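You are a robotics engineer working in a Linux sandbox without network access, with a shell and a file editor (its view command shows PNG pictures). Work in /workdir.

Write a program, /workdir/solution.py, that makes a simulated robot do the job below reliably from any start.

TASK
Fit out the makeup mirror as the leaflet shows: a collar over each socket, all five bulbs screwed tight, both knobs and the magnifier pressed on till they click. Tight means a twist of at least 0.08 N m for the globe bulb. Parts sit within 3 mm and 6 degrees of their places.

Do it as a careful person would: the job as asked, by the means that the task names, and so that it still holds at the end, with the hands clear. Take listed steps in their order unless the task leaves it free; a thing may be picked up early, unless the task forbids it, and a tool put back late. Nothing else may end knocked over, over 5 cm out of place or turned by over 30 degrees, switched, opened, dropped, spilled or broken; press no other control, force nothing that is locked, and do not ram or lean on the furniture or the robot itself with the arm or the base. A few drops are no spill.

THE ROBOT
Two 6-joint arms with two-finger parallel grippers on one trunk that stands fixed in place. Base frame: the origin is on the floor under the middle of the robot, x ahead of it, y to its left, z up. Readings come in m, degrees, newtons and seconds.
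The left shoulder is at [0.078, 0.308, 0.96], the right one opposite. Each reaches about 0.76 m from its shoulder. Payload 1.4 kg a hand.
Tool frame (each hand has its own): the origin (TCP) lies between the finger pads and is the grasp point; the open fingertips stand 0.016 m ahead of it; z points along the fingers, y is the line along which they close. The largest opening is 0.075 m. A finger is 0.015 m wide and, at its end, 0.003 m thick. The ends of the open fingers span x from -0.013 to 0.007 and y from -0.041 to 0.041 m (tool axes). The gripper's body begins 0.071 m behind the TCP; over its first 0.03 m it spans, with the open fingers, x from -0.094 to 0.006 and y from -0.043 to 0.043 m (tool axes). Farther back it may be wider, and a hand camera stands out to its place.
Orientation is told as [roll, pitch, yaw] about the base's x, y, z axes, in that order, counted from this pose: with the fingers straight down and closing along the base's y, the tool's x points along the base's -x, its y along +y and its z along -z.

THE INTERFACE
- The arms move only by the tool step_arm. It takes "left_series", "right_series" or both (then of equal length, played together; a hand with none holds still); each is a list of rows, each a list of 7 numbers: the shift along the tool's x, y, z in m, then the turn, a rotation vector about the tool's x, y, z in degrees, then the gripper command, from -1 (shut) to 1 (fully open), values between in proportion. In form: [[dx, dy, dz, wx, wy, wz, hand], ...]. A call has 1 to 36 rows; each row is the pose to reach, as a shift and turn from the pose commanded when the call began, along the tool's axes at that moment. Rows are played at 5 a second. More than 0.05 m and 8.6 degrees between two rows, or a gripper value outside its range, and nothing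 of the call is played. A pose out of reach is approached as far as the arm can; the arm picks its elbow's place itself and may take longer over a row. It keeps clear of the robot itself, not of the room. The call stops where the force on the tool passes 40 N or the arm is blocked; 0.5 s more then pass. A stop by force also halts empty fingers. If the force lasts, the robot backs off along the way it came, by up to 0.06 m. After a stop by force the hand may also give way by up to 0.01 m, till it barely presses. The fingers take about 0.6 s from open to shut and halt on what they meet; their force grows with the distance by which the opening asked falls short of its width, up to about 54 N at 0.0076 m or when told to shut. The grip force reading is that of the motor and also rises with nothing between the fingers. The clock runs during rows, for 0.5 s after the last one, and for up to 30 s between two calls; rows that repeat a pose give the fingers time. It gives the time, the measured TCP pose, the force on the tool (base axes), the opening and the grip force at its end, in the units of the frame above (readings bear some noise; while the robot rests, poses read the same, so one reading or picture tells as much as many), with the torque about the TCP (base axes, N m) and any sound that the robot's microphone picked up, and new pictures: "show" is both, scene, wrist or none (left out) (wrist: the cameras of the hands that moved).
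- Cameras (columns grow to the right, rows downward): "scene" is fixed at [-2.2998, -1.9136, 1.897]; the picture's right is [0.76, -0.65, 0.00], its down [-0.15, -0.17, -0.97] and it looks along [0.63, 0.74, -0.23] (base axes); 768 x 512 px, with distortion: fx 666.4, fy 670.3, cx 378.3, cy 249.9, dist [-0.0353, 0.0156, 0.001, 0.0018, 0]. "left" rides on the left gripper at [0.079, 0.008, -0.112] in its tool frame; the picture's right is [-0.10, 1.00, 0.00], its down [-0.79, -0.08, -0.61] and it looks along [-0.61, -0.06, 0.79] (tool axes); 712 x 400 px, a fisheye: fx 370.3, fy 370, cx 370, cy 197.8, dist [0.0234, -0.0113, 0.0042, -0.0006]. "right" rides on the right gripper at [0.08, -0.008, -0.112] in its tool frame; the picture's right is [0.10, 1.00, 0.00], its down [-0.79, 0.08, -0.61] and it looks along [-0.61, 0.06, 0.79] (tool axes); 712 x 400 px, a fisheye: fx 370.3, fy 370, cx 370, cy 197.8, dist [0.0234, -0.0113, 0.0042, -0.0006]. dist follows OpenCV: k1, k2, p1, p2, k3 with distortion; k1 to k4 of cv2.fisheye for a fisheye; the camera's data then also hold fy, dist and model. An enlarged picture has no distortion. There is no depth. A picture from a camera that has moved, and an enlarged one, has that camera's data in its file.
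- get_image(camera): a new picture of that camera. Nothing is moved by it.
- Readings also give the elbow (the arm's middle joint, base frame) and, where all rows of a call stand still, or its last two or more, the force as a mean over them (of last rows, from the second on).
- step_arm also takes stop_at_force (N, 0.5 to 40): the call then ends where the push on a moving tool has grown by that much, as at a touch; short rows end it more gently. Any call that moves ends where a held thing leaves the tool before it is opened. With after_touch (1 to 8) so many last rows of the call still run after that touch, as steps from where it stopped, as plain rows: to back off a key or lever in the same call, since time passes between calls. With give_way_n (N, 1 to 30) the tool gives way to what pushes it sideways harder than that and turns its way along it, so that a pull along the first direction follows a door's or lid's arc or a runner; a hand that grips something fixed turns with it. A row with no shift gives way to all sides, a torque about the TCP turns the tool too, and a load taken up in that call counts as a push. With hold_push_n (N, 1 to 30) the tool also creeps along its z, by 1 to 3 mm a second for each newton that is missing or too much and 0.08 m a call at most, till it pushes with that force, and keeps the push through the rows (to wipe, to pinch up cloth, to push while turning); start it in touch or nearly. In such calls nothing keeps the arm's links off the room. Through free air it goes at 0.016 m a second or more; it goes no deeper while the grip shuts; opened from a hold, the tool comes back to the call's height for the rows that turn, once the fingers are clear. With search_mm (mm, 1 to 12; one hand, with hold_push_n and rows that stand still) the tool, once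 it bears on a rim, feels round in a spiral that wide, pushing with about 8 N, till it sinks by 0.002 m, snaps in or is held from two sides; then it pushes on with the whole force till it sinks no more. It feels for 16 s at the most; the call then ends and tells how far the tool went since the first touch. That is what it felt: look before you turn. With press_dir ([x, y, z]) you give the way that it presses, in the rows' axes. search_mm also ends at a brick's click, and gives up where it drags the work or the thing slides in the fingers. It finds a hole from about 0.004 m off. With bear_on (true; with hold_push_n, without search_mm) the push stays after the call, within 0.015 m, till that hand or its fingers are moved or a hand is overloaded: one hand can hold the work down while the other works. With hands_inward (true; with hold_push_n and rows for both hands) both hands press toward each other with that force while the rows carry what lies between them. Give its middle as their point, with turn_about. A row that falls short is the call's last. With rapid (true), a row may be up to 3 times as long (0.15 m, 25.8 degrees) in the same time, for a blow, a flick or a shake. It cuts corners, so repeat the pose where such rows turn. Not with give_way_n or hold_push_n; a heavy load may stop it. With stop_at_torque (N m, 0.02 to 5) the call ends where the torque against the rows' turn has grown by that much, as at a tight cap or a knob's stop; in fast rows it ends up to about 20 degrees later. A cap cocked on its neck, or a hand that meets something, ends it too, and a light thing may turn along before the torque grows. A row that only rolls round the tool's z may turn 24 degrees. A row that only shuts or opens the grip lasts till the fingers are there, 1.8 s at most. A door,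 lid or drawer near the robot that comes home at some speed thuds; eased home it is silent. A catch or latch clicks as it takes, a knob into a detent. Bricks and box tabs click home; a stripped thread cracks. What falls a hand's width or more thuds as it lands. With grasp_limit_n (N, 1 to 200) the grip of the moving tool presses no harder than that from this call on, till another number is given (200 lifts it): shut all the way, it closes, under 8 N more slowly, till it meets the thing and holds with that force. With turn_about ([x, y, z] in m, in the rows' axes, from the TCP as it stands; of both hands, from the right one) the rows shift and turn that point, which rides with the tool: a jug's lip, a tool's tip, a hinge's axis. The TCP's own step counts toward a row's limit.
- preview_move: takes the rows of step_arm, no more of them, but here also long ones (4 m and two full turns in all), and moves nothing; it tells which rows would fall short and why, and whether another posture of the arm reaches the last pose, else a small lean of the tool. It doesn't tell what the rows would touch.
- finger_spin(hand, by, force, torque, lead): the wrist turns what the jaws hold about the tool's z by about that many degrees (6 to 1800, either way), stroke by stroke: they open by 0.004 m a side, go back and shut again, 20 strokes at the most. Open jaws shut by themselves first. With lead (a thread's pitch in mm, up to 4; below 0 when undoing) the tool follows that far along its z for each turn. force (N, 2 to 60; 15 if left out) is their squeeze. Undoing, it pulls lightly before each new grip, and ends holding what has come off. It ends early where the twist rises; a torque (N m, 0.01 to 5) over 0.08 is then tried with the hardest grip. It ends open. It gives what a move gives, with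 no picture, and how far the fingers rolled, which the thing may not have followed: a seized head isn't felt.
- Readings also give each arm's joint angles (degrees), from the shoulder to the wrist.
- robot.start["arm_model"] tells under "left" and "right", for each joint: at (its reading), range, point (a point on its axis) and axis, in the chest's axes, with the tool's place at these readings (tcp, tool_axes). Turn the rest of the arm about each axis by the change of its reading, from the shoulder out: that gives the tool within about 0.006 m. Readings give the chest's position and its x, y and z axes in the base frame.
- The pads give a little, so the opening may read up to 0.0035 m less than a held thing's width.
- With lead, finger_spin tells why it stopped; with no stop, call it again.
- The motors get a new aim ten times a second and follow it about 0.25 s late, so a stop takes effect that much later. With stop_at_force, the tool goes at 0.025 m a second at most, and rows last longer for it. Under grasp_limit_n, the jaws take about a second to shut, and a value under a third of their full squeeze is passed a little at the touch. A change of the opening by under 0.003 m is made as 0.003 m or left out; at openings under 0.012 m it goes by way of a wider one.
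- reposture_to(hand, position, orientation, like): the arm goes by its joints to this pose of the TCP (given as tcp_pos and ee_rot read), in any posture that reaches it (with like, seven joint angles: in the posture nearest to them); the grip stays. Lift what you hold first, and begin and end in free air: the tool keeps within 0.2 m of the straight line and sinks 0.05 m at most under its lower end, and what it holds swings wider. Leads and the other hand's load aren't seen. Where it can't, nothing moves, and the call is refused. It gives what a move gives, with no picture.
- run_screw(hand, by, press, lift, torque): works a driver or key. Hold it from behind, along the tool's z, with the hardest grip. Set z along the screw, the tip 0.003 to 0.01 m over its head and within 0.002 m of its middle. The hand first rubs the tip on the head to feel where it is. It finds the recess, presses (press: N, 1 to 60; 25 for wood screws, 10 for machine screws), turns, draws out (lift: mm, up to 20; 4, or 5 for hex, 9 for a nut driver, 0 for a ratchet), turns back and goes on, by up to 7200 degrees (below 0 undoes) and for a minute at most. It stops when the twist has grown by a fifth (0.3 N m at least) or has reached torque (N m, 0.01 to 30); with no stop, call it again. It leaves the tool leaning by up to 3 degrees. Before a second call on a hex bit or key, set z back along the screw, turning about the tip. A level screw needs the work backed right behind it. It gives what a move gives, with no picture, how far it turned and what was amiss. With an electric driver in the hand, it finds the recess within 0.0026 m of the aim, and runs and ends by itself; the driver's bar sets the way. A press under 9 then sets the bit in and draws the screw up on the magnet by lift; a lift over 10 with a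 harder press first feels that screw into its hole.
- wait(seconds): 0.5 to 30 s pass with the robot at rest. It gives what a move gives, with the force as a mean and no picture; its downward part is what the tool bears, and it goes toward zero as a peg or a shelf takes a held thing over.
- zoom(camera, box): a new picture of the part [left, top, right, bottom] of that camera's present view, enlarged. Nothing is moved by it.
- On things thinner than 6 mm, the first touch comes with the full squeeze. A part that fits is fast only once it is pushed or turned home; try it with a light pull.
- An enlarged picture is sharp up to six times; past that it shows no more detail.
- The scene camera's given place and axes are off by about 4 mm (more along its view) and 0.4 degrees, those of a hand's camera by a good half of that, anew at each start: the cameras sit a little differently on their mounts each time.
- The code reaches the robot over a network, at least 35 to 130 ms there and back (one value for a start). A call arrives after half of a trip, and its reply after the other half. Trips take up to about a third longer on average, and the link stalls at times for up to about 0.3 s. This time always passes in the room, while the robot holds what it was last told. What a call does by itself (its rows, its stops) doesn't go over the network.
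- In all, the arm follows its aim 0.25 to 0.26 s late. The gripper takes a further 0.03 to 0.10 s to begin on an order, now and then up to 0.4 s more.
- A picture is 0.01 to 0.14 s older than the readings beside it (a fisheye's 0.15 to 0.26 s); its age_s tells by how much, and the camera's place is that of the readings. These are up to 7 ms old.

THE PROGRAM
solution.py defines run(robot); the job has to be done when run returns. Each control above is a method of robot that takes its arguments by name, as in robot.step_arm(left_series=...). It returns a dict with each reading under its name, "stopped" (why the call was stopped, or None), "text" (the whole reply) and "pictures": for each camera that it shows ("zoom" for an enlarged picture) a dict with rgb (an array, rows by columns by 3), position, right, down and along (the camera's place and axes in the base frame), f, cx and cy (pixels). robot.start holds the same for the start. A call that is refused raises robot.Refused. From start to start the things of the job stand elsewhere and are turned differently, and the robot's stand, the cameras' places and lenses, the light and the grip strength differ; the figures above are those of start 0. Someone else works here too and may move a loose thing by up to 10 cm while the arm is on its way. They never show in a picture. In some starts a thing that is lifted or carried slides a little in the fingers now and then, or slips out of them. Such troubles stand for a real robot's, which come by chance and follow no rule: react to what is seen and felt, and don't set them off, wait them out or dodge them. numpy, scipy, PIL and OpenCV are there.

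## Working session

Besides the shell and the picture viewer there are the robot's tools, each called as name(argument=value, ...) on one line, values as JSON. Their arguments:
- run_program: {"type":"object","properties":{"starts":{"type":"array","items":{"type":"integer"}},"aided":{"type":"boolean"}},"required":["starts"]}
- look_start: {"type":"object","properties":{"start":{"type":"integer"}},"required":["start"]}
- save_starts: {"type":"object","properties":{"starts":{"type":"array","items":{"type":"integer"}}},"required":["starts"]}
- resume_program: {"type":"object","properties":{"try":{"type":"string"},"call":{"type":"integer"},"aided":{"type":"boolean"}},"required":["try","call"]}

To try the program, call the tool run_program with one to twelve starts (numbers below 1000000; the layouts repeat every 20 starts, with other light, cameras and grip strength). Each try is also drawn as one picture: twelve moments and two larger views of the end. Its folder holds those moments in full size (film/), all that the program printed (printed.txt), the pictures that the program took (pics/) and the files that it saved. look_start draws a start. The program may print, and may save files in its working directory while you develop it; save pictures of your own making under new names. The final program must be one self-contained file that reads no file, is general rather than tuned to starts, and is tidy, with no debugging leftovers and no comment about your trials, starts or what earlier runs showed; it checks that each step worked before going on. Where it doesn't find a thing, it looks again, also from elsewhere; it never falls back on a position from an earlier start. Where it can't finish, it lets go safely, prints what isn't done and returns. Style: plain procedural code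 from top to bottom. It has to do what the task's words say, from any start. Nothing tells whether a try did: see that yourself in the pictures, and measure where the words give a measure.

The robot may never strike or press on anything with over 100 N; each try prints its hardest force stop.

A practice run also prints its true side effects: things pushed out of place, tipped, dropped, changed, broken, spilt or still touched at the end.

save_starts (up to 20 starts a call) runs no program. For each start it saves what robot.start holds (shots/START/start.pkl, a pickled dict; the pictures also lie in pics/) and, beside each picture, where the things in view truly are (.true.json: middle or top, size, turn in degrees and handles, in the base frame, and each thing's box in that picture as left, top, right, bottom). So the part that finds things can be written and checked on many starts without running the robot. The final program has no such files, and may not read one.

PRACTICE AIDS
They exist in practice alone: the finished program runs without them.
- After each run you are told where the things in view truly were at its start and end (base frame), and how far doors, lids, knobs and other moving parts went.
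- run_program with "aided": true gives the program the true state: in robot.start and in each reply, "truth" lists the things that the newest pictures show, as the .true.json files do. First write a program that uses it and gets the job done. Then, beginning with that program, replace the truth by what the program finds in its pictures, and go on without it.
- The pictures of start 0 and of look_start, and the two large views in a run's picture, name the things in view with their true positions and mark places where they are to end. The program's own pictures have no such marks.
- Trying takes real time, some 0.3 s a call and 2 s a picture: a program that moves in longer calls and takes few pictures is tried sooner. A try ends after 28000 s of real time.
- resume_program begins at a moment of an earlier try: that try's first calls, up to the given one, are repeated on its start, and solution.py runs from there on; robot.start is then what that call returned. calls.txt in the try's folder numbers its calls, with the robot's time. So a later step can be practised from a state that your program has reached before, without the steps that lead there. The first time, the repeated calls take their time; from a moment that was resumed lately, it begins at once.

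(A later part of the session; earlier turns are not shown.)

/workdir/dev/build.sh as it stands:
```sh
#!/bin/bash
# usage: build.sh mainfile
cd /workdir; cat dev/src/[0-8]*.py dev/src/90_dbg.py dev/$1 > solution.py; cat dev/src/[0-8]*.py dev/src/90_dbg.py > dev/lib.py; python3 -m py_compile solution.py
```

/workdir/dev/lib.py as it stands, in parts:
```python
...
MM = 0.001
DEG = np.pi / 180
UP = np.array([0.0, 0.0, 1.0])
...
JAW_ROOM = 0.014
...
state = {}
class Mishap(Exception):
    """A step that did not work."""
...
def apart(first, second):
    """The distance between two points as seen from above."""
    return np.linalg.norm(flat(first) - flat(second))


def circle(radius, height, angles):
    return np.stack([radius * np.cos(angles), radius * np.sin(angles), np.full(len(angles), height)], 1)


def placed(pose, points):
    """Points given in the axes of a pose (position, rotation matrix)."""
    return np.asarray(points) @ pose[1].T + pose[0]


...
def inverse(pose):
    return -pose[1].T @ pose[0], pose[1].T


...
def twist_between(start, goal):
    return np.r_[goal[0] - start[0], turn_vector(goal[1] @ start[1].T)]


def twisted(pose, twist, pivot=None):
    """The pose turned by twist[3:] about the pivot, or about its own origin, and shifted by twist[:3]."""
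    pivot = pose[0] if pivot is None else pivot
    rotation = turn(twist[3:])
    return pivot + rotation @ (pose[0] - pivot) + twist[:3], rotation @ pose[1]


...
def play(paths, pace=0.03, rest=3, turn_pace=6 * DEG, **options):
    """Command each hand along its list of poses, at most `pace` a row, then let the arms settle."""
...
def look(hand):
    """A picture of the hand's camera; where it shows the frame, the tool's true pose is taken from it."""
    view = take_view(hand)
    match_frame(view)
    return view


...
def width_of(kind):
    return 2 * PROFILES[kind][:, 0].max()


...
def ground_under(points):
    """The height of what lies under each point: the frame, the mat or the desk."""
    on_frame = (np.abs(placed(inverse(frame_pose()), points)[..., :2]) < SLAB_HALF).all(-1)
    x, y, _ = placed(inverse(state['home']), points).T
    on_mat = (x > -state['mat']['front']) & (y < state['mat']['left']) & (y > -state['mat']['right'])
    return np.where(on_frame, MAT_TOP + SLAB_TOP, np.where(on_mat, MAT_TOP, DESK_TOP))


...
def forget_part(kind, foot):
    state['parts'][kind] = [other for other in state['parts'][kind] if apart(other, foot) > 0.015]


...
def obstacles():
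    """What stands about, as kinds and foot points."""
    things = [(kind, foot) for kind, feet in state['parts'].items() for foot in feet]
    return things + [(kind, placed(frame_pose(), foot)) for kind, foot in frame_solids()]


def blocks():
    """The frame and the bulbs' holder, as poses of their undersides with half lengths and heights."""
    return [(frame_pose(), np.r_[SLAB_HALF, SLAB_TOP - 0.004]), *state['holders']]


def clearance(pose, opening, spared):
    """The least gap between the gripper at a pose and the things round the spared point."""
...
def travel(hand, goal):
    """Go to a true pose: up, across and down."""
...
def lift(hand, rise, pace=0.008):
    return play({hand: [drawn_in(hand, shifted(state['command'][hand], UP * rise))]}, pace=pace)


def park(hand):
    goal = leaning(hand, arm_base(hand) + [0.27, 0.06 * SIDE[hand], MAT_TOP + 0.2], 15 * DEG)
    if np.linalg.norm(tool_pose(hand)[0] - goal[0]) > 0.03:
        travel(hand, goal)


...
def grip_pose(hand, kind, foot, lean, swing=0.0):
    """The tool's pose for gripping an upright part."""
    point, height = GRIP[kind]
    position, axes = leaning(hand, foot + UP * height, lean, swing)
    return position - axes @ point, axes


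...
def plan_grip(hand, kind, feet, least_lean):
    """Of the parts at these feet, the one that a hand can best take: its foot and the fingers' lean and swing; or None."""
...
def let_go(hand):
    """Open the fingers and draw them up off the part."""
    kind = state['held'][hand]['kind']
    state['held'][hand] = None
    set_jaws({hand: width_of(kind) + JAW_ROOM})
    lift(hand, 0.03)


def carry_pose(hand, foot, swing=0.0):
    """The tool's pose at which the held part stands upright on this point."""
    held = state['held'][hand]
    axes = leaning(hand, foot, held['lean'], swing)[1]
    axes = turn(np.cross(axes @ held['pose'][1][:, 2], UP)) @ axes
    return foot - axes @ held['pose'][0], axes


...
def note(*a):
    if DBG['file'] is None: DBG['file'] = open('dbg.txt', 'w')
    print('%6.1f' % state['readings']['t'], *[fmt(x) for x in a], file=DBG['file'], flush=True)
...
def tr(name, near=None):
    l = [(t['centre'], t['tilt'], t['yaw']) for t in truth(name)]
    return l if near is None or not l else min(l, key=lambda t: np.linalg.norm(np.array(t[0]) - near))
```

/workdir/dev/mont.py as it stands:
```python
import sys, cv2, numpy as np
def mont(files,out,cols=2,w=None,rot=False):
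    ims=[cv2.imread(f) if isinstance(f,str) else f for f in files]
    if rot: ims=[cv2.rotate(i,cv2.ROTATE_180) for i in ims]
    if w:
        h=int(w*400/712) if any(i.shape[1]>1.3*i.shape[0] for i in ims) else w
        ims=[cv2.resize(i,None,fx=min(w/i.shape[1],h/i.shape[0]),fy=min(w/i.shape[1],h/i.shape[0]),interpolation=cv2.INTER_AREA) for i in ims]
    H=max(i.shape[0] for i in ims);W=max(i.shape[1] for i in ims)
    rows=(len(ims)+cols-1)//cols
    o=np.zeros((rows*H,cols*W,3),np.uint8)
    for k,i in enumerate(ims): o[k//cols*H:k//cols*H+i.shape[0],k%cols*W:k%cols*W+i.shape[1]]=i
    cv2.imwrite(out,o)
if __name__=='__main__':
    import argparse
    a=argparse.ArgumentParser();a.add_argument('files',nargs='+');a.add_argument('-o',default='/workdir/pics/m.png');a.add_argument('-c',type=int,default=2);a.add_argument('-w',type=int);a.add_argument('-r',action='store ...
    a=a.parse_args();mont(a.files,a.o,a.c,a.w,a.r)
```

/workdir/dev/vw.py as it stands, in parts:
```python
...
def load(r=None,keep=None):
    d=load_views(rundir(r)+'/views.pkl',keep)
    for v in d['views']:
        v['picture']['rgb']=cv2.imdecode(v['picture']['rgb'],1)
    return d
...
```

```bash
cd /workdir; sed -i "s/^cases=.*/cases=[(87,'collar','top'),(133,'collar','near left')]/" dev/t18.py; python3 dev/t18.py 029_start300 2>&1 | cut -c1-170 | head -40
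```

```text
collar top foot [0.4796 0.1689 0.7474] frame [ 0.4734 -0.0199  0.748 ] lean 37.499999999999986 others 4
  unreachable 0 room<1 0 lean>=40 0 swing>=40 8 off mat 35
collar near left foot [0.5505 0.2389 0.7474] frame [ 0.4729 -0.0207  0.748 ] lean 29.999999999999996 others 0
  unreachable 0 room<1 0 lean>=40 0 swing>=40 0 off mat 0
```

```bash
cd /workdir; cat > dev/m_move.py <<'EOF'
import inspect
_take, _fit_part = take, fit_part
MOVE = {'done': set(), 'rng': None}
def fit_part(kind, seat, place):
    if kind == 'bulb':
        raise Mishap('END OF TEST')
    return _fit_part(kind, seat, place)
def take(hand, kind, foot, lean, swing):
    step = state['to do'][0]
    if step not in MOVE['done'] and 'seat_part' in [f.function for f in inspect.stack(0)]:
        MOVE['done'].add(step)
        if MOVE['rng'] is None:
            MOVE['rng'] = np.random.default_rng(int(abs(state['robot'].start['right_tcp_pos'][0]) * 1e4 + abs(state['robot'].start['left_tcp_pos'][1]) * 1e7))
        rng = MOVE['rng']
        others = [(k, f) for k, f in obstacles() if apart(f, foot) > 0.01]
        mode = rng.choice(['far', 'tight', 'any', 'desk', 'lane'], p=[0.25, 0.3, 0.15, 0.1, 0.2])
        for count in range(3000):
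            a = rng.uniform(0, 2 * np.pi)
            spot = foot + rng.uniform(0.03, 0.10) * np.array([np.cos(a), np.sin(a), 0])
            gap = min([apart(spot, f) - width_of(k) / 2 for k, f in others] + [(np.abs(placed(inverse(b), spot)) - s)[:2].max() for b, s in blocks()]) - width_of(kind) / 2
            g = ground_under(spot + circle(width_of(kind) / 2 + 0.006, 0, np.arange(8) * np.pi / 4))
            if gap < 0.006 or np.ptp(g) > 0.001: continue
            spot[2] = g[0]
            if count < 2000:
                if mode == 'far' and spot[0] - foot[0] < 0.08: continue
                if mode == 'tight' and gap > 0.014: continue
                if mode == 'lane' and abs(foot[1]) - abs(spot[1]) < 0.07: continue
                if (mode == 'desk') != (g[0] < 0.745): continue
            forget_part(kind, foot); plan = plan_grip(hand, kind, [spot], lean); state['parts'][kind].append(foot)
            if plan and clearance(grip_pose(hand, kind, *plan), width_of(kind) + JAW_ROOM, foot) > 0.002: break
        else:
            return _take(hand, kind, foot, lean, swing)
        note('MOVING', kind, mode, foot, spot, 'gap %.0f' % (gap / MM), plan[1] / DEG, plan[2] / DEG)
        _take(hand, kind, *plan_grip(hand, kind, [foot], plan[1]))
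        travel(hand, carry_pose(hand, spot + UP * 0.03, plan[2]))
        miss = twist_between(look(hand)['tool'], carry_pose(hand, spot, plan[2]))
        play({hand: [twisted(state['command'][hand], miss)]}, pace=0.004)
        let_go(hand)
        lift(hand, 0.03)
        state['parts'][kind].append(foot)
        park(hand)
        look(hand)
        note('MOVED', tr(kind, spot))
    _take(hand, kind, foot, lean, swing)
EOF
dev/build.sh m_move.py
```

```text
(no output)
```

run_program(starts=[1,2,4,7,12,13], aided=true)

```text
start 1: the program ran to its end; ended at 920 s after 571 calls; force stops 0; side effects: none; picture: runs/033_start1/film.png
truly, at the start (base frame, m): makeup mirror frame middle [0.64, -0.01, 0.769], turned -90.0 degrees; bulb collar middle [0.475, 0.17, 0.755], turned -90.0 degrees; bulb collar middle [0.475, 0.24, 0.755], turned -90.0 degrees; bulb collar middle [0.545, 0.24, 0.755], turned -90.0 degrees; bulb collar middle [0.475, 0.31, 0.755], turned -90.0 degrees; bulb collar middle [0.545, 0.17, 0.755], turned -90.0 degrees; globe bulb middle [0.478, -0.196, 0.784], turned -90.0 degrees; globe bulb middle [0.478, -0.26, 0.784], turned -90.0 degrees; globe bulb middle [0.478, -0.324, 0.784], turned -90.0 degrees; globe bulb middle [0.542, -0.228, 0.784], turned -90.0 degrees; globe bulb middle [0.542, -0.292, 0.784], turned -90.0 degrees; dimmer knob middle [0.475, -0.395, 0.757], turned -90.0 degrees; dimmer knob middle [0.535, -0.395, 0.757], turned -90.0 degrees; round magnifier middle [0.55, 0.32, 0.757], turned -90.0 degrees; bulb holder middle [0.51, -0.26, 0.758], turned -90.0 degrees
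truly, at the end (base frame, m): makeup mirror frame middle [0.647, -0.012, 0.769], turned -91.0 degrees; bulb collar middle [0.764, -0.014, 0.781], turned -106.0 degrees; bulb collar middle [0.585, -0.109, 0.781], turned -92.0 degrees; bulb collar middle [0.588, 0.087, 0.781], turned -156.0 degrees; bulb collar middle [0.695, -0.111, 0.781], turned -134.0 degrees; bulb collar middle [0.698, 0.085, 0.781], turned -100.0 degrees; globe bulb middle [0.478, -0.196, 0.784], turned -90.0 degrees; globe bulb middle [0.478, -0.26, 0.784], turned -90.0 degrees; globe bulb middle [0.478, -0.324, 0.784], turned -90.0 degrees; globe bulb middle [0.542, -0.228, 0.784], turned -90.0 degrees; globe bulb middle [0.542, -0.292, 0.784], turned -90.0 degrees; dimmer knob middle [0.528, 0.03, 0.783], turned -25.0 degrees; dimmer knob middle [0.527, -0.05, 0.783], turned -48.0 degrees; round magnifier middle [0.595, -0.041, 0.784], turned -130.0 degrees; bulb holder middle [0.51, -0.26, 0.758], turned -90.0 degrees
Trying again: the magnifier is not where it was seen.
Trying again: the knob is not where it was seen.
Trying again: the knob is not where it was seen.
Trying again: the collar is not where it was seen.
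Trying again: the collar is not where it was seen.
Trying again: the collar is not where it was seen.
Trying again: the collar is not where it was seen.
Trying again: the collar is not where it was seen.
Stopped: END OF TEST.
Not done: bulb (top), bulb (far left), bulb (far right), bulb (near left), bulb (near right).

start 2: the program ran to its end; ended at 977 s after 584 calls; force stops 0; side effects: none; picture: runs/033_start2/film.png
truly, at the start (base frame, m): makeup mirror frame middle [0.639, -0.025, 0.769], turned -90.0 degrees; bulb collar middle [0.474, 0.155, 0.755], turned -90.0 degrees; bulb collar middle [0.474, 0.225, 0.755], turned -90.0 degrees; bulb collar middle [0.544, 0.225, 0.755], turned -90.0 degrees; bulb collar middle [0.475, 0.295, 0.755], turned -90.0 degrees; bulb collar middle [0.544, 0.155, 0.755], turned -90.0 degrees; globe bulb middle [0.476, -0.211, 0.784], turned -90.0 degrees; globe bulb middle [0.476, -0.275, 0.784], turned -90.0 degrees; globe bulb middle [0.476, -0.339, 0.784], turned -90.0 degrees; globe bulb middle [0.54, -0.243, 0.784], turned -90.0 degrees; globe bulb middle [0.54, -0.307, 0.784], turned -90.0 degrees; dimmer knob middle [0.473, -0.41, 0.757], turned -90.0 degrees; dimmer knob middle [0.533, -0.41, 0.757], turned -90.0 degrees; round magnifier middle [0.55, 0.305, 0.757], turned -90.0 degrees; bulb holder middle [0.508, -0.275, 0.758], turned -90.0 degrees; blue felt board middle [0.614, -0.025, 0.744], turned -90.0 degrees
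truly, at the end (base frame, m): makeup mirror frame middle [0.643, -0.022, 0.769], turned -89.0 degrees; bulb collar middle [0.584, -0.121, 0.781], turned -124.0 degrees; bulb collar middle [0.691, 0.076, 0.781], turned -86.0 degrees; bulb collar middle [0.694, -0.12, 0.781], turned -123.0 degrees; bulb collar middle [0.759, -0.02, 0.781], turned -121.0 degrees; bulb collar middle [0.581, 0.075, 0.781], turned -128.0 degrees; globe bulb middle [0.476, -0.211, 0.784], turned -90.0 degrees; globe bulb middle [0.476, -0.275, 0.784], turned -90.0 degrees; globe bulb middle [0.476, -0.339, 0.784], turned -90.0 degrees; globe bulb middle [0.54, -0.243, 0.784], turned -90.0 degrees; globe bulb middle [0.54, -0.307, 0.784], turned -90.0 degrees; dimmer knob middle [0.523, -0.064, 0.783], turned -44.0 degrees; dimmer knob middle [0.522, 0.016, 0.783], turned -38.0 degrees; round magnifier middle [0.591, -0.053, 0.784], turned -130.0 degrees; bulb holder middle [0.508, -0.275, 0.758], turned -90.0 degrees; red t-shirt middle [0.703, 0.564, 0.784], its own corners (two of the hem, then the upper outer ends) [[0.71, 0.47, 0.743], [0.684, 0.574, 0.742], [0.831, 0.483, 0.752], [0.643, 0.495, 0.741]], the middle of its top edge [0.734, 0.674, 0.745], 12% lying open
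Trying again: the magnifier is not where it was seen.
Trying again: the magnifier is not where it was seen.
Trying again: the knob is not where it was seen.
Trying again: the knob is not where it was seen.
Trying again: the collar is not where it was seen.
Trying again: the collar is not where it was seen.
Trying again: the collar is not where it was seen.
Trying again: the collar is not where it was seen.
Trying again: the collar is not where it was seen.
Stopped: END OF TEST.
Not done: bulb (top), bulb (far left), bulb (far right), bulb (near left), bulb (near right).

start 4: the program ran to its end; ended at 973 s after 578 calls; force stops 0; side effects: none; picture: runs/033_start4/film.png
truly, at the start (base frame, m): makeup mirror frame middle [0.647, -0.037, 0.769], turned -92.0 degrees; bulb collar middle [0.487, 0.147, 0.755], turned -92.0 degrees; bulb collar middle [0.489, 0.217, 0.755], turned -92.0 degrees; bulb collar middle [0.559, 0.215, 0.755], turned -92.0 degrees; bulb collar middle [0.491, 0.287, 0.755], turned -92.0 degrees; bulb collar middle [0.557, 0.145, 0.755], turned -92.0 degrees; globe bulb middle [0.48, -0.219, 0.784], turned -92.0 degrees; globe bulb middle [0.478, -0.283, 0.784], turned -92.0 degrees; globe bulb middle [0.476, -0.347, 0.784], turned -92.0 degrees; globe bulb middle [0.543, -0.252, 0.784], turned -92.0 degrees; globe bulb middle [0.541, -0.316, 0.784], turned -92.0 degrees; dimmer knob middle [0.471, -0.417, 0.757], turned -92.0 degrees; dimmer knob middle [0.531, -0.419, 0.757], turned -92.0 degrees; round magnifier middle [0.566, 0.295, 0.757], turned -92.0 degrees; bulb holder middle [0.51, -0.284, 0.758], turned -92.0 degrees
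truly, at the end (base frame, m): makeup mirror frame middle [0.654, -0.031, 0.769], turned -89.0 degrees; bulb collar middle [0.701, 0.068, 0.781], turned -115.0 degrees; bulb collar middle [0.595, -0.13, 0.781], turned -108.0 degrees; bulb collar middle [0.706, -0.129, 0.781], turned -119.0 degrees; bulb collar middle [0.77, -0.029, 0.781], turned -112.0 degrees; bulb collar middle [0.591, 0.065, 0.781], turned -103.0 degrees; globe bulb middle [0.48, -0.219, 0.784], turned -92.0 degrees; globe bulb middle [0.478, -0.283, 0.784], turned -92.0 degrees; globe bulb middle [0.476, -0.347, 0.784], turned -92.0 degrees; globe bulb middle [0.543, -0.252, 0.784], turned -92.0 degrees; globe bulb middle [0.541, -0.316, 0.784], turned -92.0 degrees; dimmer knob middle [0.535, -0.074, 0.783], turned -41.0 degrees; dimmer knob middle [0.533, 0.006, 0.783], turned -55.0 degrees; round magnifier middle [0.602, -0.062, 0.784], turned -126.0 degrees; bulb holder middle [0.51, -0.284, 0.758], turned -92.0 degrees
Trying again: the magnifier is not where it was seen.
Trying again: the knob is not where it was seen.
Trying again: the knob is not where it was seen.
Trying again: the collar is not where it was seen.
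Trying again: the collar is not where it was seen.
Trying again: the collar is not where it was seen.
Trying again: the collar is not where it was seen.
Trying again: the collar is not where it was seen.
Stopped: END OF TEST.
Not done: bulb (top), bulb (far left), bulb (far right), bulb (near left), bulb (near right).

start 7: the program ran to its end; ended at 923 s after 542 calls; force stops 0; side effects: none; picture: runs/033_start7/film.png
truly, at the start (base frame, m): makeup mirror frame middle [0.64, -0.01, 0.769], turned -90.0 degrees; bulb collar middle [0.475, 0.17, 0.755], turned -90.0 degrees; bulb collar middle [0.475, 0.24, 0.755], turned -90.0 degrees; bulb collar middle [0.545, 0.24, 0.755], turned -90.0 degrees; bulb collar middle [0.475, 0.31, 0.755], turned -90.0 degrees; bulb collar middle [0.545, 0.17, 0.755], turned -90.0 degrees; globe bulb middle [0.478, -0.196, 0.784], turned -90.0 degrees; globe bulb middle [0.478, -0.26, 0.784], turned -90.0 degrees; globe bulb middle [0.478, -0.324, 0.784], turned -90.0 degrees; globe bulb middle [0.542, -0.228, 0.784], turned -90.0 degrees; globe bulb middle [0.542, -0.292, 0.784], turned -90.0 degrees; dimmer knob middle [0.475, -0.395, 0.757], turned -90.0 degrees; dimmer knob middle [0.535, -0.395, 0.757], turned -90.0 degrees; round magnifier middle [0.55, 0.32, 0.757], turned -90.0 degrees; bulb holder middle [0.51, -0.26, 0.758], turned -90.0 degrees
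truly, at the end (base frame, m): makeup mirror frame middle [0.646, -0.011, 0.769], turned -91.0 degrees; bulb collar middle [0.694, -0.109, 0.781], turned -117.0 degrees; bulb collar middle [0.763, -0.012, 0.781], turned -113.0 degrees; bulb collar middle [0.585, -0.108, 0.781], turned -134.0 degrees; bulb collar middle [0.587, 0.088, 0.781], turned -128.0 degrees; bulb collar middle [0.697, 0.086, 0.781], turned -101.0 degrees; globe bulb middle [0.478, -0.196, 0.784], turned -90.0 degrees; globe bulb middle [0.478, -0.26, 0.784], turned -90.0 degrees; globe bulb middle [0.478, -0.324, 0.784], turned -90.0 degrees; globe bulb middle [0.542, -0.228, 0.784], turned -90.0 degrees; globe bulb middle [0.542, -0.292, 0.784], turned -90.0 degrees; dimmer knob middle [0.527, 0.031, 0.783], turned -36.0 degrees; dimmer knob middle [0.526, -0.049, 0.783], turned -45.0 degrees; round magnifier middle [0.594, -0.04, 0.784], turned -131.0 degrees; bulb holder middle [0.51, -0.26, 0.758], turned -90.0 degrees
Trying again: the magnifier is not where it was seen.
Trying again: the knob is not where it was seen.
Trying again: the knob is not where it was seen.
Trying again: the collar is not where it was seen.
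Trying again: the collar is not where it was seen.
Trying again: the collar is not where it was seen.
Trying again: the collar is not where it was seen.
Trying again: the collar is not where it was seen.
Stopped: END OF TEST.
Not done: bulb (top), bulb (far left), bulb (far right), bulb (near left), bulb (near right).

start 12: the program ran to its end; ended at 1022 s after 596 calls; force stops 0; side effects: none; picture: runs/033_start12/film.png
truly, at the start (base frame, m): makeup mirror frame middle [0.647, -0.029, 0.769], turned -91.0 degrees; bulb collar middle [0.485, 0.154, 0.755], turned -91.0 degrees; bulb collar middle [0.487, 0.224, 0.755], turned -91.0 degrees; bulb collar middle [0.557, 0.223, 0.755], turned -91.0 degrees; bulb collar middle [0.488, 0.294, 0.755], turned -91.0 degrees; bulb collar middle [0.555, 0.153, 0.755], turned -91.0 degrees; globe bulb middle [0.481, -0.212, 0.784], turned -91.0 degrees; globe bulb middle [0.479, -0.276, 0.784], turned -91.0 degrees; globe bulb middle [0.478, -0.339, 0.784], turned -91.0 degrees; globe bulb middle [0.544, -0.245, 0.784], turned -91.0 degrees; globe bulb middle [0.543, -0.309, 0.784], turned -91.0 degrees; dimmer knob middle [0.474, -0.41, 0.757], turned -91.0 degrees; dimmer knob middle [0.534, -0.412, 0.757], turned -91.0 degrees; round magnifier middle [0.563, 0.303, 0.757], turned -91.0 degrees
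truly, at the end (base frame, m): makeup mirror frame middle [0.654, -0.026, 0.769], turned -90.0 degrees; bulb collar middle [0.704, 0.071, 0.781], turned -98.0 degrees; bulb collar middle [0.77, -0.026, 0.781], turned -110.0 degrees; bulb collar middle [0.594, -0.124, 0.781], turned -130.0 degrees; bulb collar middle [0.704, -0.125, 0.781], turned -131.0 degrees; bulb collar middle [0.593, 0.071, 0.781], turned -105.0 degrees; globe bulb middle [0.481, -0.212, 0.784], turned -91.0 degrees; globe bulb middle [0.48, -0.276, 0.784], turned -91.0 degrees; globe bulb middle [0.478, -0.34, 0.784], turned -91.0 degrees; globe bulb middle [0.544, -0.245, 0.784], turned -91.0 degrees; globe bulb middle [0.543, -0.309, 0.784], turned -91.0 degrees; dimmer knob middle [0.534, 0.014, 0.783], turned -37.0 degrees; dimmer knob middle [0.534, -0.066, 0.783], turned -46.0 degrees; round magnifier middle [0.602, -0.056, 0.784], turned -128.0 degrees; bulb holder middle [0.511, -0.276, 0.758], turned -91.0 degrees
Trying again: the magnifier is not where it was seen.
Trying again: the knob is not where it was seen.
Trying again: the knob is not where it was seen.
Trying again: the collar is not where it was seen.
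Trying again: the collar is not where it was seen.
Trying again: the collar is not where it was seen.
Trying again: the collar is not where it was seen.
Trying again: the collar is not where it was seen.
Trying again: the collar is not seen between the fingers.
Trying again: the collar is not seen between the fingers.
Stopped: END OF TEST.
Not done: bulb (top), bulb (far left), bulb (far right), bulb (near left), bulb (near right).

start 13: the program ran to its end; ended at 1006 s after 591 calls; force stops 0; side effects: none; picture: runs/033_start13/film.png
truly, at the start (base frame, m): makeup mirror frame middle [0.64, -0.01, 0.769], turned -90.0 degrees; bulb collar middle [0.475, 0.17, 0.755], turned -90.0 degrees; bulb collar middle [0.475, 0.24, 0.755], turned -90.0 degrees; bulb collar middle [0.545, 0.24, 0.755], turned -90.0 degrees; bulb collar middle [0.475, 0.31, 0.755], turned -90.0 degrees; bulb collar middle [0.545, 0.17, 0.755], turned -90.0 degrees; globe bulb middle [0.478, -0.196, 0.784], turned -90.0 degrees; globe bulb middle [0.478, -0.26, 0.784], turned -90.0 degrees; globe bulb middle [0.478, -0.324, 0.784], turned -90.0 degrees; globe bulb middle [0.542, -0.228, 0.784], turned -90.0 degrees; globe bulb middle [0.542, -0.292, 0.784], turned -90.0 degrees; dimmer knob middle [0.475, -0.395, 0.757], turned -90.0 degrees; dimmer knob middle [0.535, -0.395, 0.757], turned -90.0 degrees; round magnifier middle [0.55, 0.32, 0.757], turned -90.0 degrees; bulb holder middle [0.51, -0.26, 0.758], turned -90.0 degrees
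truly, at the end (base frame, m): makeup mirror frame middle [0.646, -0.01, 0.769], turned -91.0 degrees; bulb collar middle [0.763, -0.013, 0.781], turned -107.0 degrees; bulb collar middle [0.583, -0.107, 0.781], turned -95.0 degrees; bulb collar middle [0.698, 0.087, 0.781], turned -150.0 degrees; bulb collar middle [0.694, -0.11, 0.781], turned -136.0 degrees; bulb collar middle [0.588, 0.089, 0.781], turned -109.0 degrees; globe bulb middle [0.478, -0.196, 0.784], turned -90.0 degrees; globe bulb middle [0.478, -0.26, 0.784], turned -90.0 degrees; globe bulb middle [0.478, -0.324, 0.784], turned -90.0 degrees; globe bulb middle [0.542, -0.228, 0.784], turned -90.0 degrees; globe bulb middle [0.542, -0.292, 0.784], turned -90.0 degrees; dimmer knob middle [0.525, -0.048, 0.783], turned -85.0 degrees; dimmer knob middle [0.527, 0.032, 0.783], turned 3.0 degrees; round magnifier middle [0.594, -0.039, 0.784], turned -133.0 degrees; bulb holder middle [0.51, -0.26, 0.758], turned -90.0 degrees
Trying again: the magnifier is not where it was seen.
Trying again: the knob is not where it was seen.
Trying again: the knob is not where it was seen.
Trying again: the collar is not where it was seen.
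Trying again: the collar is not where it was seen.
Trying again: the collar is not where it was seen.
Trying again: the collar is not where it was seen.
Trying again: the collar is not where it was seen.
Stopped: END OF TEST.
Not done: bulb (top), bulb (far left), bulb (far right), bulb (near left), bulb (near right).
```

```bash
cd /workdir; grep -vE "view [0-9]|frame fit|  twist|  \. [lr] " runs/033_start2/dbg.txt | awk '/==== +magnifier/{f=1} /==== +knob/{f=0} f' | cut -c1-200 | head -50
```

```text
  47.2 ====  magnifier ring
  75.0 shoved [0.5563 -0.0193 0.7480] 0.4441 target [0.5584 -0.0205 0.7480] [([0.563, -0.028, 0.769], 0, -90.0)]
  79.2 frame [0.5565 -0.0202 0.7480] 0.3328 [([0.563, -0.028, 0.769], 0, -90.0)]
  79.2 MOVING magnifier far [0.5392 0.3129 0.7483] [0.6333 0.2882 0.7480] gap 69 25 0
  79.2 plan magnifier left [0.5392 0.3129 0.7483] lean 25 swing 0 room 24.0
  90.6 spot magnifier [0.5391 0.3127 0.7489] score 0.80 74 80
  90.6 miss [-1.727 -0.814 -1.182] [0.3625 0.4031 -0.1397]
  92.7 at grip 69 80 [-1.682 -0.695 -0.157] [0.4006 0.2457 -0.0679]
  96.9 held magnifier 73 80 twist [1.803 0.087 1.689] [-0.3470 -0.0969 -0.7733] tries 1
 112.0 MOVED ([0.642, 0.28, 0.757], 0, -94.0)
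 112.0 plan magnifier left [0.5392 0.3129 0.7483] lean 25 swing 0 room 24.0
 120.1 MISHAP the magnifier is not where it was seen
 120.1 ====  magnifier ring
 125.8 spot magnifier [0.6325 0.2877 0.7485] score 0.63 64 80
 125.8 LOST magnifier [0.5392 0.3129 0.7483] [[0.633, 0.288, 0.749]] [([0.642, 0.28, 0.757], 0)]
 125.8 plan magnifier left [0.6325 0.2877 0.7485] lean 25 swing 0 room 48.8
 132.9 MISHAP the magnifier is not where it was seen
 132.9 ====  magnifier ring
 138.6 LOST magnifier [0.6325 0.2877 0.7485] [] [([0.551, 0.295, 0.757], 0)]
 141.2 spot magnifier [0.5419 0.3015 0.7482] score 0.78 63 71
 141.2 plan magnifier left [0.5419 0.3015 0.7482] lean 25 swing 0 room 12.8
 148.1 spot magnifier [0.5403 0.3021 0.7491] score 0.83 78 80
 148.1 miss [-1.971 -1.352 -0.583] [0.034 0.069 -0.180]
 151.0 spot magnifier [0.5401 0.3023 0.7492] score 0.80 77 80
 151.0 miss [0.7357 0.7273 0.6106] [0.008 -0.134 0.068]
 153.0 at grip 70 80 [-0.562 1.466 -1.810] [0.115 0.067 0.196]
 157.4 held magnifier 75 80 twist [0.0729 0.0344 0.7087] [-0.033 0.433 1.010] tries 1
 163.5 held magnifier 76 80 twist [0.2084 -0.3296 -0.2214] [-0.190 -0.036 0.212] tries 1
 166.4 miss [-1.1 -3.1 -1.0] [0.051 -0.064 -0.145]
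 169.4 miss [0.124 0.425 1.751] [-0.2004 -0.2469 0.3164]
 171.4 lowered magnifier ring [0.1 -0.2 28.6] [-1.300 0.400 1.800]
 171.4 held magnifier 52 58 twist [-0.1999 0.3834 0.3205] [0.1565 0.0093 0.3209] tries 1
 171.4 height 28.79
 176.5 seated magnifier ring 57 58 0.06 -0.00 z 28.68 tilt [0.022 0.219] T ([0.511, -0.058, 0.785], 0, -132.0)
 185.8 miss [-1.281 -0.828 -0.575] [0.006 -0.046 -0.010]
 189.5 press 4 [0.6 1.4 44.2] [-0.9 0.6 4.2]
 191.3 press 8 [0.2 2.1 42.7] [0.7 -0.5 9.8]
 193.1 press 12 [-0.8 2.8 40.8] [1.4 -1.4 14.1]
 194.6    !! ['heard: snap']
 194.6 press 15 [-2.3 3.8 38.2] [-1.3 1.3 15.4]
```

```bash
cd /workdir; n=$(grep -n "not seen between" runs/033_start12/dbg.txt | head -1 | cut -d: -f1); sed -n "$((n-45)),$((n+75))p" runs/033_start12/dbg.txt | grep -vE "  \. [lr] " | cut -c1-190
```

```text
 878.0 view 191 left  call 517
 878.0 frame fit left 0.002 179 253
 878.0   twist [0.7 3.0 -2.2] [-0.3281 -0.0295 -0.2476] offset [-0.7 -2.7 2.1] frame [0.4805 -0.0176] -1.189
 890.8 view 192 left  call 523
 890.8 frame fit left 0.002 291 311
 890.8   twist [1.191 0.690 0.111] [0.285 0.226 0.113] offset [-1.095 -0.636 -0.137] frame [0.4805 -0.0176] -1.195
 890.8 MOVED ([0.62, 0.127, 0.755], 0, -132.0)
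 890.8 plan collar left [0.6455 0.1802 0.7480] lean 30 swing 0 room 39.4
 899.9 view 193 left  call 527
 899.9 frame fit left 0.002 88 90
 899.9   twist [-0.4 0.1 -2.1] [0.244 -0.018 -0.106] offset [0.4 -0.1 2.1] frame [0.4805 -0.0176] -1.191
 899.9 MISHAP the collar is not where it was seen
 899.9 ====  collar near left
 906.0 view 194 left  call 531
 906.0 frame fit left 0.002 231 238
 906.0   twist [0.1047 0.6450 -0.4224] [0.045 -0.048 -0.246] offset [-0.1149 -0.6282 0.4153] frame [0.4804 -0.0175] -1.191
 906.0 spot collar [0.6248 0.1293 0.7473] score 0.94 65 79
 906.0 spot collar [0.6043 0.1099 0.7478] score 0.42 15 80
 906.0 LOST collar [0.6455 0.1802 0.7480] [[0.625, 0.129, 0.747]] [([0.529, 0.077, 0.781], 0), ([0.592, -0.022, 0.781], 0), ([0.413, -0.115, 0.781], 0), ([0.523, -0.119, 0.781], 0), ([0.62, 
 906.0 plan collar left [0.6248 0.1293 0.7473] lean 35 swing -40 room 3.0
 914.1 view 195 left  call 535
 914.1 frame fit left 0.002 150 222
 914.1   twist [0.3 1.2 -2.1] [-0.3382 -0.0447 -0.3643] offset [-0.3 -1.2 2.1] frame [0.4804 -0.0175] -1.2
 914.1 spot collar [0.6244 0.1292 0.7473] score 0.94 76 80
 914.1 miss [0.813 1.769 -0.562] [-0.2649 -0.4491 -0.4083]
 916.4 view 196 left  call 537
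 916.4 frame fit left 0.002 143 202
 916.4   twist [0.2 0.5 -3.2] [-0.3787 -0.0629 -0.3513] offset [-0.2 -0.5 3.2] frame [0.4804 -0.0176] -1.21
 916.4 at grip 78 80 [-1.4 2.1 -16.1] [-0.0710 0.0547 -0.4014]
 916.4 MISHAP the collar is not seen between the fingers
 916.4 ====  collar near left
 923.6 view 197 left  call 541
 923.6 frame fit left 0.002 272 278
 923.6   twist [0.5882 0.5304 -0.2224] [0.025 0.001 -0.243] offset [-0.5671 -0.5298 0.2183] frame [0.4804 -0.0176] -1.212
 923.6 spot collar [0.6247 0.1295 0.7473] score 0.94 58 80
 923.6 LOST collar [0.6248 0.1293 0.7473] [[0.625, 0.13, 0.747]] [([0.529, 0.077, 0.781], 0), ([0.592, -0.022, 0.781], 0), ([0.413, -0.115, 0.781], 0), ([0.523, -0.119, 0.781], 0), ([0.62, 0
 923.6 plan collar left [0.6247 0.1295 0.7473] lean 35 swing -40 room 3.3
 931.4 view 198 left  call 545
 931.4 frame fit left 0.002 162 226
 931.4   twist [0.415 1.208 -1.905] [-0.2900 -0.0666 -0.3499] offset [-0.413 -1.137 1.867] frame [0.4805 -0.0176] -1.22
 931.4 spot collar [0.6244 0.1288 0.7473] score 0.94 74 80
 931.4 miss [-0.3 0.6 -3.1] [-0.2681 0.0804 -0.5546]
 933.7 view 199 left  call 547
 933.7 frame fit left 0.002 139 200
 933.7   twist [0.3 0.3 -2.8] [-0.3287 -0.0739 -0.4024] offset [-0.3 -0.2 2.8] frame [0.4805 -0.0176] -1.23
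 933.7 at grip 80 80 [0.2 0.4 -14.7] [-0.2812 -0.0094 -0.4803]
 933.7 MISHAP the collar is not seen between the fingers
 933.7 ====  collar near left
 941.0 view 200 left  call 551
 941.0 frame fit left 0.002 269 278
 941.0   twist [0.4542 0.3879 -0.0698] [0.004 0.014 -0.217] offset [-0.4414 -0.3869 0.0688] frame [0.4805 -0.0176] -1.231
 941.0 spot collar [0.6248 0.1296 0.7472] score 0.94 62 80
 941.0 LOST collar [0.6247 0.1295 0.7473] [[0.625, 0.13, 0.747]] [([0.529, 0.077, 0.781], 0), ([0.593, -0.022, 0.781], 0), ([0.413, -0.115, 0.781], 0), ([0.523, -0.119, 0.781], 0), ([0.62, 0
 941.0 plan collar left [0.6248 0.1296 0.7472] lean 35 swing -40 room 3.4
 948.9 view 201 left  call 555
 948.9 frame fit left 0.002 163 224
 948.9   twist [0.608 1.740 -1.647] [-0.259 0.000 -0.276] offset [-0.595 -1.655 1.603] frame [0.4805 -0.0177] -1.241
 948.9 spot collar [0.6246 0.1279 0.7470] score 0.94 78 80
 948.9 miss [-0.9 0.2 -2.4] [-0.144 -0.083 -0.271]
 951.2 view 202 left  call 557
 951.2 frame fit left 0.002 122 191
 951.2   twist [0.3 -0.3 -2.3] [-0.3273 -0.0077 -0.4095] offset [-0.3 0.3 2.2] frame [0.4805 -0.0177] -1.25
 951.2 at grip 79 80 [-1.4 0.2 -3.2] [-0.220 0.092 -0.254]
 956.0 view 203 left zoom call 560
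 956.0 held collar 70 80 twist [0.5 -0.7 6.7] [-0.2866 -0.2373 0.3659] tries 13
 960.3 view 204 left  call 562
 960.3 frame fit left 0.002 291 340
 960.3   twist [1.2 -0.3 2.5] [-0.251 0.154 0.073] offset [-1.1 0.3 -2.4] frame [0.4805 -0.0177] -1.244
 960.3 view 205 left zoom call 563
 960.3 held collar 68 80 twist [0.2518 -0.3247 0.0569] [-0.1074 0.0303 0.9937] tries 1
 963.4 view 206 left  call 565
 963.4 frame fit left 0.002 255 313
 963.4   twist [0.154 -0.157 1.838] [-0.190 0.189 0.086] offset [-0.147 0.155 -1.798] frame [0.4804 -0.0177] -1.242
 963.4 miss [0.6 -1.1 4.1] [-0.4236 -0.2644 -0.1242]
 966.7 view 207 left  call 567
 966.7 frame fit left 0.002 258 317
 966.7   twist [-0.070 -0.143 1.892] [-0.163 0.184 0.103] offset [0.071 0.141 -1.850] frame [0.4804 -0.0177] -1.24
 966.7 miss [-0.2112 0.8289 0.6448] [0.137 0.098 0.063]
 969.0 view 208 left  call 569
 969.0 frame fit left 0.002 234 289
 969.0   twist [-0.2 -0.4 2.3] [-0.134 0.191 0.025] offset [0.2 0.4 -2.2] frame [0.4804 -0.0177] -1.238
 969.0 lowered collar near left [0.8 -0.9 36.0] [0.800 1.000 0.900]
 969.0 view 209 left zoom call 570
 969.0 held collar 68 80 twist [-0.128 0.173 0.132] [0.0632 0.0397 0.3094] tries 1
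 969.0 height 36.4
```

```bash
cd /workdir; python3 dev/vw.py 195 196 -r 033_start12 -c 2 -w 712 -n; grep -E "^ *91[46]\.[0-9] +\. l" runs/033_start12/dbg.txt | cut -c1-260
```

```text
 914.1       . l [0.6175 0.1258 0.7963] err [-0.902 -0.632 -1.596] rot [1.5 -35.6 -59.8] F [-2.3 0.1 0.5] T [0.000 0.030 -0.060] w 52.1 g 0 q [13.3 63.9 0.0 52.0 36.8 66.2 -40.1]
 916.4       . l [0.6198 0.1250 0.7846] err [1.4 -1.4 13.6] rot [1.9 -36.1 -60.0] F [-0.8 1.0 5.8] T [-0.030 0.170 -0.060] w 52.1 g 0 q [13.3 64.9 0.0 52.9 34.3 66.1 -40.0]
```

View /workdir/pics/m.png

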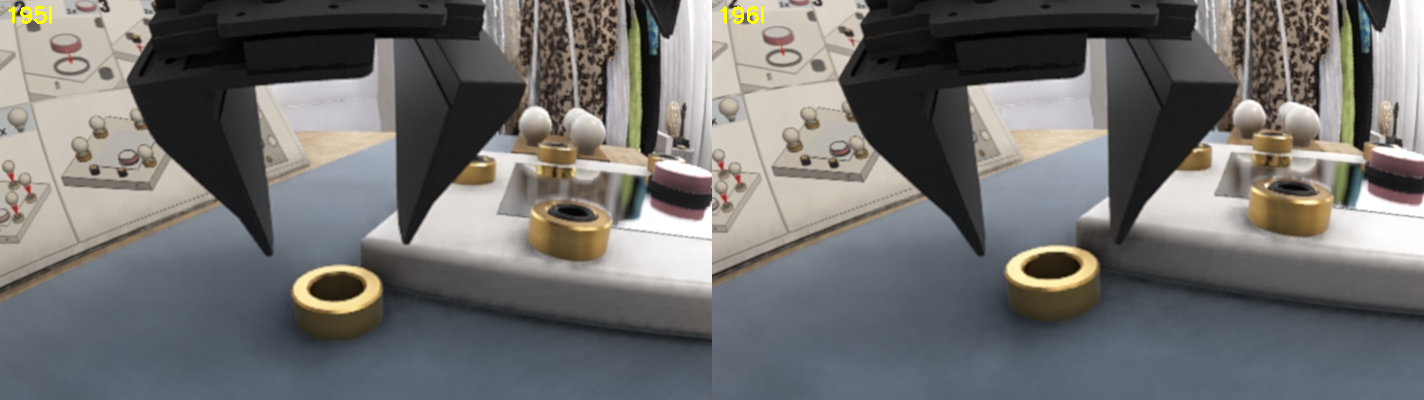

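```bash
cd /workdir; python3 - <<'EOF'
import json,glob,pickle,numpy as np
for s in sorted(glob.glob('shots/*'),key=lambda p:int(p.split('/')[1])):
    fr=None
    for f in glob.glob(s+'/**/*.true.json',recursive=True):
        d=json.load(open(f)); L=d if isinstance(d,list) else d.get('things',d.get('truth',[]))
        for t in L:
            if 'frame' in t['name']: fr=t
    st=pickle.load(open(s+'/start.pkl','rb'))
    print(s,fr and (fr['centre'],fr['yaw']),st['chest position'], np.round(st['chest axes'][0],3))
EOF
grep -h " home " runs/02[79]_*/dbg.txt | cut -c1-170 | head -24
```

```text
shots/0 ([0.64, -0.01, 0.769], -90.0) [-0.0, -0.0002, 0.96] [ 1. -0.  0.]
shots/1 ([0.64, -0.01, 0.769], -90.0) [-0.0001, 0.0, 0.9599] [ 1. -0.  0.]
shots/2 ([0.639, -0.025, 0.769], -90.0) [0.0001, -0.0001, 0.96] [ 1. -0.  0.]
shots/3 ([0.64, -0.01, 0.769], -90.0) [-0.0, 0.0, 0.96] [ 1. -0.  0.]
shots/4 ([0.647, -0.037, 0.769], -92.0) [0.0001, -0.0, 0.96] [ 1. -0.  0.]
shots/5 ([0.64, -0.01, 0.769], -90.0) [0.0, -0.0001, 0.9598] [ 1. -0.  0.]
shots/6 ([0.64, -0.01, 0.769], -90.0) [-0.0002, -0.0001, 0.9601] [ 1. -0.  0.]
shots/7 ([0.64, -0.01, 0.769], -90.0) [0.0002, -0.0002, 0.9599] [ 1. -0.  0.]
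shots/8 ([0.64, -0.01, 0.769], -90.0) [-0.0002, -0.0001, 0.96] [ 1. -0.  0.]
shots/9 ([0.64, -0.01, 0.769], -90.0) [-0.0001, -0.0001, 0.9601] [ 1. -0.  0.]
shots/10 ([0.64, -0.01, 0.769], -90.0) [0.0001, -0.0001, 0.96] [ 1. -0.  0.]
shots/11 ([0.64, -0.01, 0.769], -90.0) [0.0, 0.0, 0.96] [ 1. -0.  0.]
shots/12 ([0.647, -0.029, 0.769], -91.0) [0.0001, 0.0002, 0.96] [ 1. -0.  0.]
shots/13 ([0.64, -0.01, 0.769], -90.0) [-0.0001, -0.0, 0.9598] [ 1. -0.  0.]
shots/14 ([0.64, -0.01, 0.769], -90.0) [-0.0001, -0.0, 0.9598] [ 1. -0.  0.]
shots/15 ([0.64, -0.01, 0.769], -90.0) [0.0001, 0.0002, 0.9601] [ 1. -0.  0.]
shots/16 ([0.64, -0.01, 0.769], -90.0) [-0.0001, -0.0001, 0.96] [ 1. -0.  0.]
shots/17 ([0.64, -0.01, 0.769], -90.0) [-0.0001, 0.0001, 0.9601] [ 1. -0.  0.]
shots/18 ([0.64, -0.01, 0.769], -90.0) [0.0001, -0.0, 0.9602] [ 1. -0.  0.]
shots/19 ([0.64, -0.01, 0.769], -90.0) [-0.0002, 0.0001, 0.9599] [ 1. -0.  0.]
  31.5 home [0.6316 -0.0179 0.7480] [np.float64(0.19900000000000007), np.float64(0.19900000000000007)] {'left': np.float64(0.4500000000000001), 'right': np.float64(0.4480
  29.0 home [0.6535 -0.0370 0.7480] [np.float64(0.19900000000000007), np.float64(0.19800000000000006)] {'left': np.float64(0.4490000000000001), 'right': np.float64(0.4490
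  30.6 home [0.6410 -0.0085 0.7480] [np.float64(0.19900000000000007), np.float64(0.19900000000000007)] {'left': np.float64(0.4500000000000001), 'right': np.float64(0.4490
  31.5 home [0.6449 -0.0139 0.7480] [np.float64(0.19900000000000007), np.float64(0.19900000000000007)] {'left': np.float64(0.4500000000000001), 'right': np.float64(0.4480
  32.7 home [0.6422 -0.0088 0.7480] [np.float64(0.19800000000000006), np.float64(0.19900000000000007)] {'left': np.float64(0.4500000000000001), 'right': np.float64(0.4480
  31.2 home [0.6452 -0.0114 0.7480] [np.float64(0.19900000000000007), np.float64(0.19900000000000007)] {'left': np.float64(0.4490000000000001), 'right': np.float64(0.4480
  30.5 home [0.6488 -0.0167 0.7480] [np.float64(0.19900000000000007), np.float64(0.19800000000000006)] {'left': np.float64(0.4490000000000001), 'right': np.float64(0.4490
  30.9 home [0.6505 -0.0051 0.7480] [np.float64(0.19800000000000006), np.float64(0.19900000000000007)] {'left': np.float64(0.4490000000000001), 'right': np.float64(0.4490
  32.4 home [0.6331 -0.0051 0.7480] [np.float64(0.19900000000000007), np.float64(0.19800000000000006)] {'left': np.float64(0.4500000000000001), 'right': np.float64(0.4480
  31.8 home [0.6335 -0.0175 0.7480] [np.float64(0.19900000000000007), np.float64(0.19900000000000007)] {'left': np.float64(0.4510000000000001), 'right': np.float64(0.4490
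  31.9 home [0.6534 -0.0265 0.7480] [np.float64(0.19900000000000007), np.float64(0.19900000000000007)] {'left': np.float64(0.4500000000000001), 'right': np.float64(0.4480
  32.8 home [0.6395 -0.0085 0.7480] [np.float64(0.19900000000000007), np.float64(0.19900000000000007)] {'left': np.float64(0.4490000000000001), 'right': np.float64(0.4500
  33.4 home [0.6455 -0.0114 0.7480] [np.float64(0.19900000000000007), np.float64(0.19900000000000007)] {'left': np.float64(0.4490000000000001), 'right': np.float64(0.4480
  29.5 home [0.6494 -0.0163 0.7480] [np.float64(0.19800000000000006), np.float64(0.19900000000000007)] {'left': np.float64(0.4500000000000001), 'right': np.float64(0.4490
  30.7 home [0.6314 -0.0179 0.7480] [np.float64(0.19900000000000007), np.float64(0.19900000000000007)] {'left': np.float64(0.4500000000000001), 'right': np.float64(0.4480
  30.1 home [0.6509 -0.0053 0.7480] [np.float64(0.19900000000000007), np.float64(0.19900000000000007)] {'left': np.float64(0.4490000000000001), 'right': np.float64(0.4490
  31.4 home [0.6539 -0.0371 0.7480] [np.float64(0.19900000000000007), np.float64(0.19800000000000006)] {'left': np.float64(0.4500000000000001), 'right': np.float64(0.4490
  33.1 home [0.6467 -0.0102 0.7480] [np.float64(0.19900000000000007), np.float64(0.19900000000000007)] {'left': np.float64(0.4490000000000001), 'right': np.float64(0.4480
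  32.1 home [0.6336 -0.0054 0.7480] [np.float64(0.19900000000000007), np.float64(0.19900000000000007)] {'left': np.float64(0.4500000000000001), 'right': np.float64(0.4480
  31.3 home [0.6329 -0.0166 0.7480] [np.float64(0.19900000000000007), np.float64(0.19900000000000007)] {'left': np.float64(0.4490000000000001), 'right': np.float64(0.4490
  30.8 home [0.6349 -0.0170 0.7480] [np.float64(0.19900000000000007), np.float64(0.19900000000000007)] {'left': np.float64(0.4500000000000001), 'right': np.float64(0.4490
  31.5 home [0.6391 -0.0049 0.7480] [np.float64(0.19900000000000007), np.float64(0.19800000000000006)] {'left': np.float64(0.4500000000000001), 'right': np.float64(0.4490
  32.6 home [0.6304 -0.0143 0.7480] [np.float64(0.19900000000000007), np.float64(0.19900000000000007)] {'left': np.float64(0.4500000000000001), 'right': np.float64(0.4490
  30.7 home [0.6359 -0.0205 0.7480] [np.float64(0.19900000000000007), np.float64(0.19900000000000007)] {'left': np.float64(0.4500000000000001), 'right': np.float64(0.4490
```

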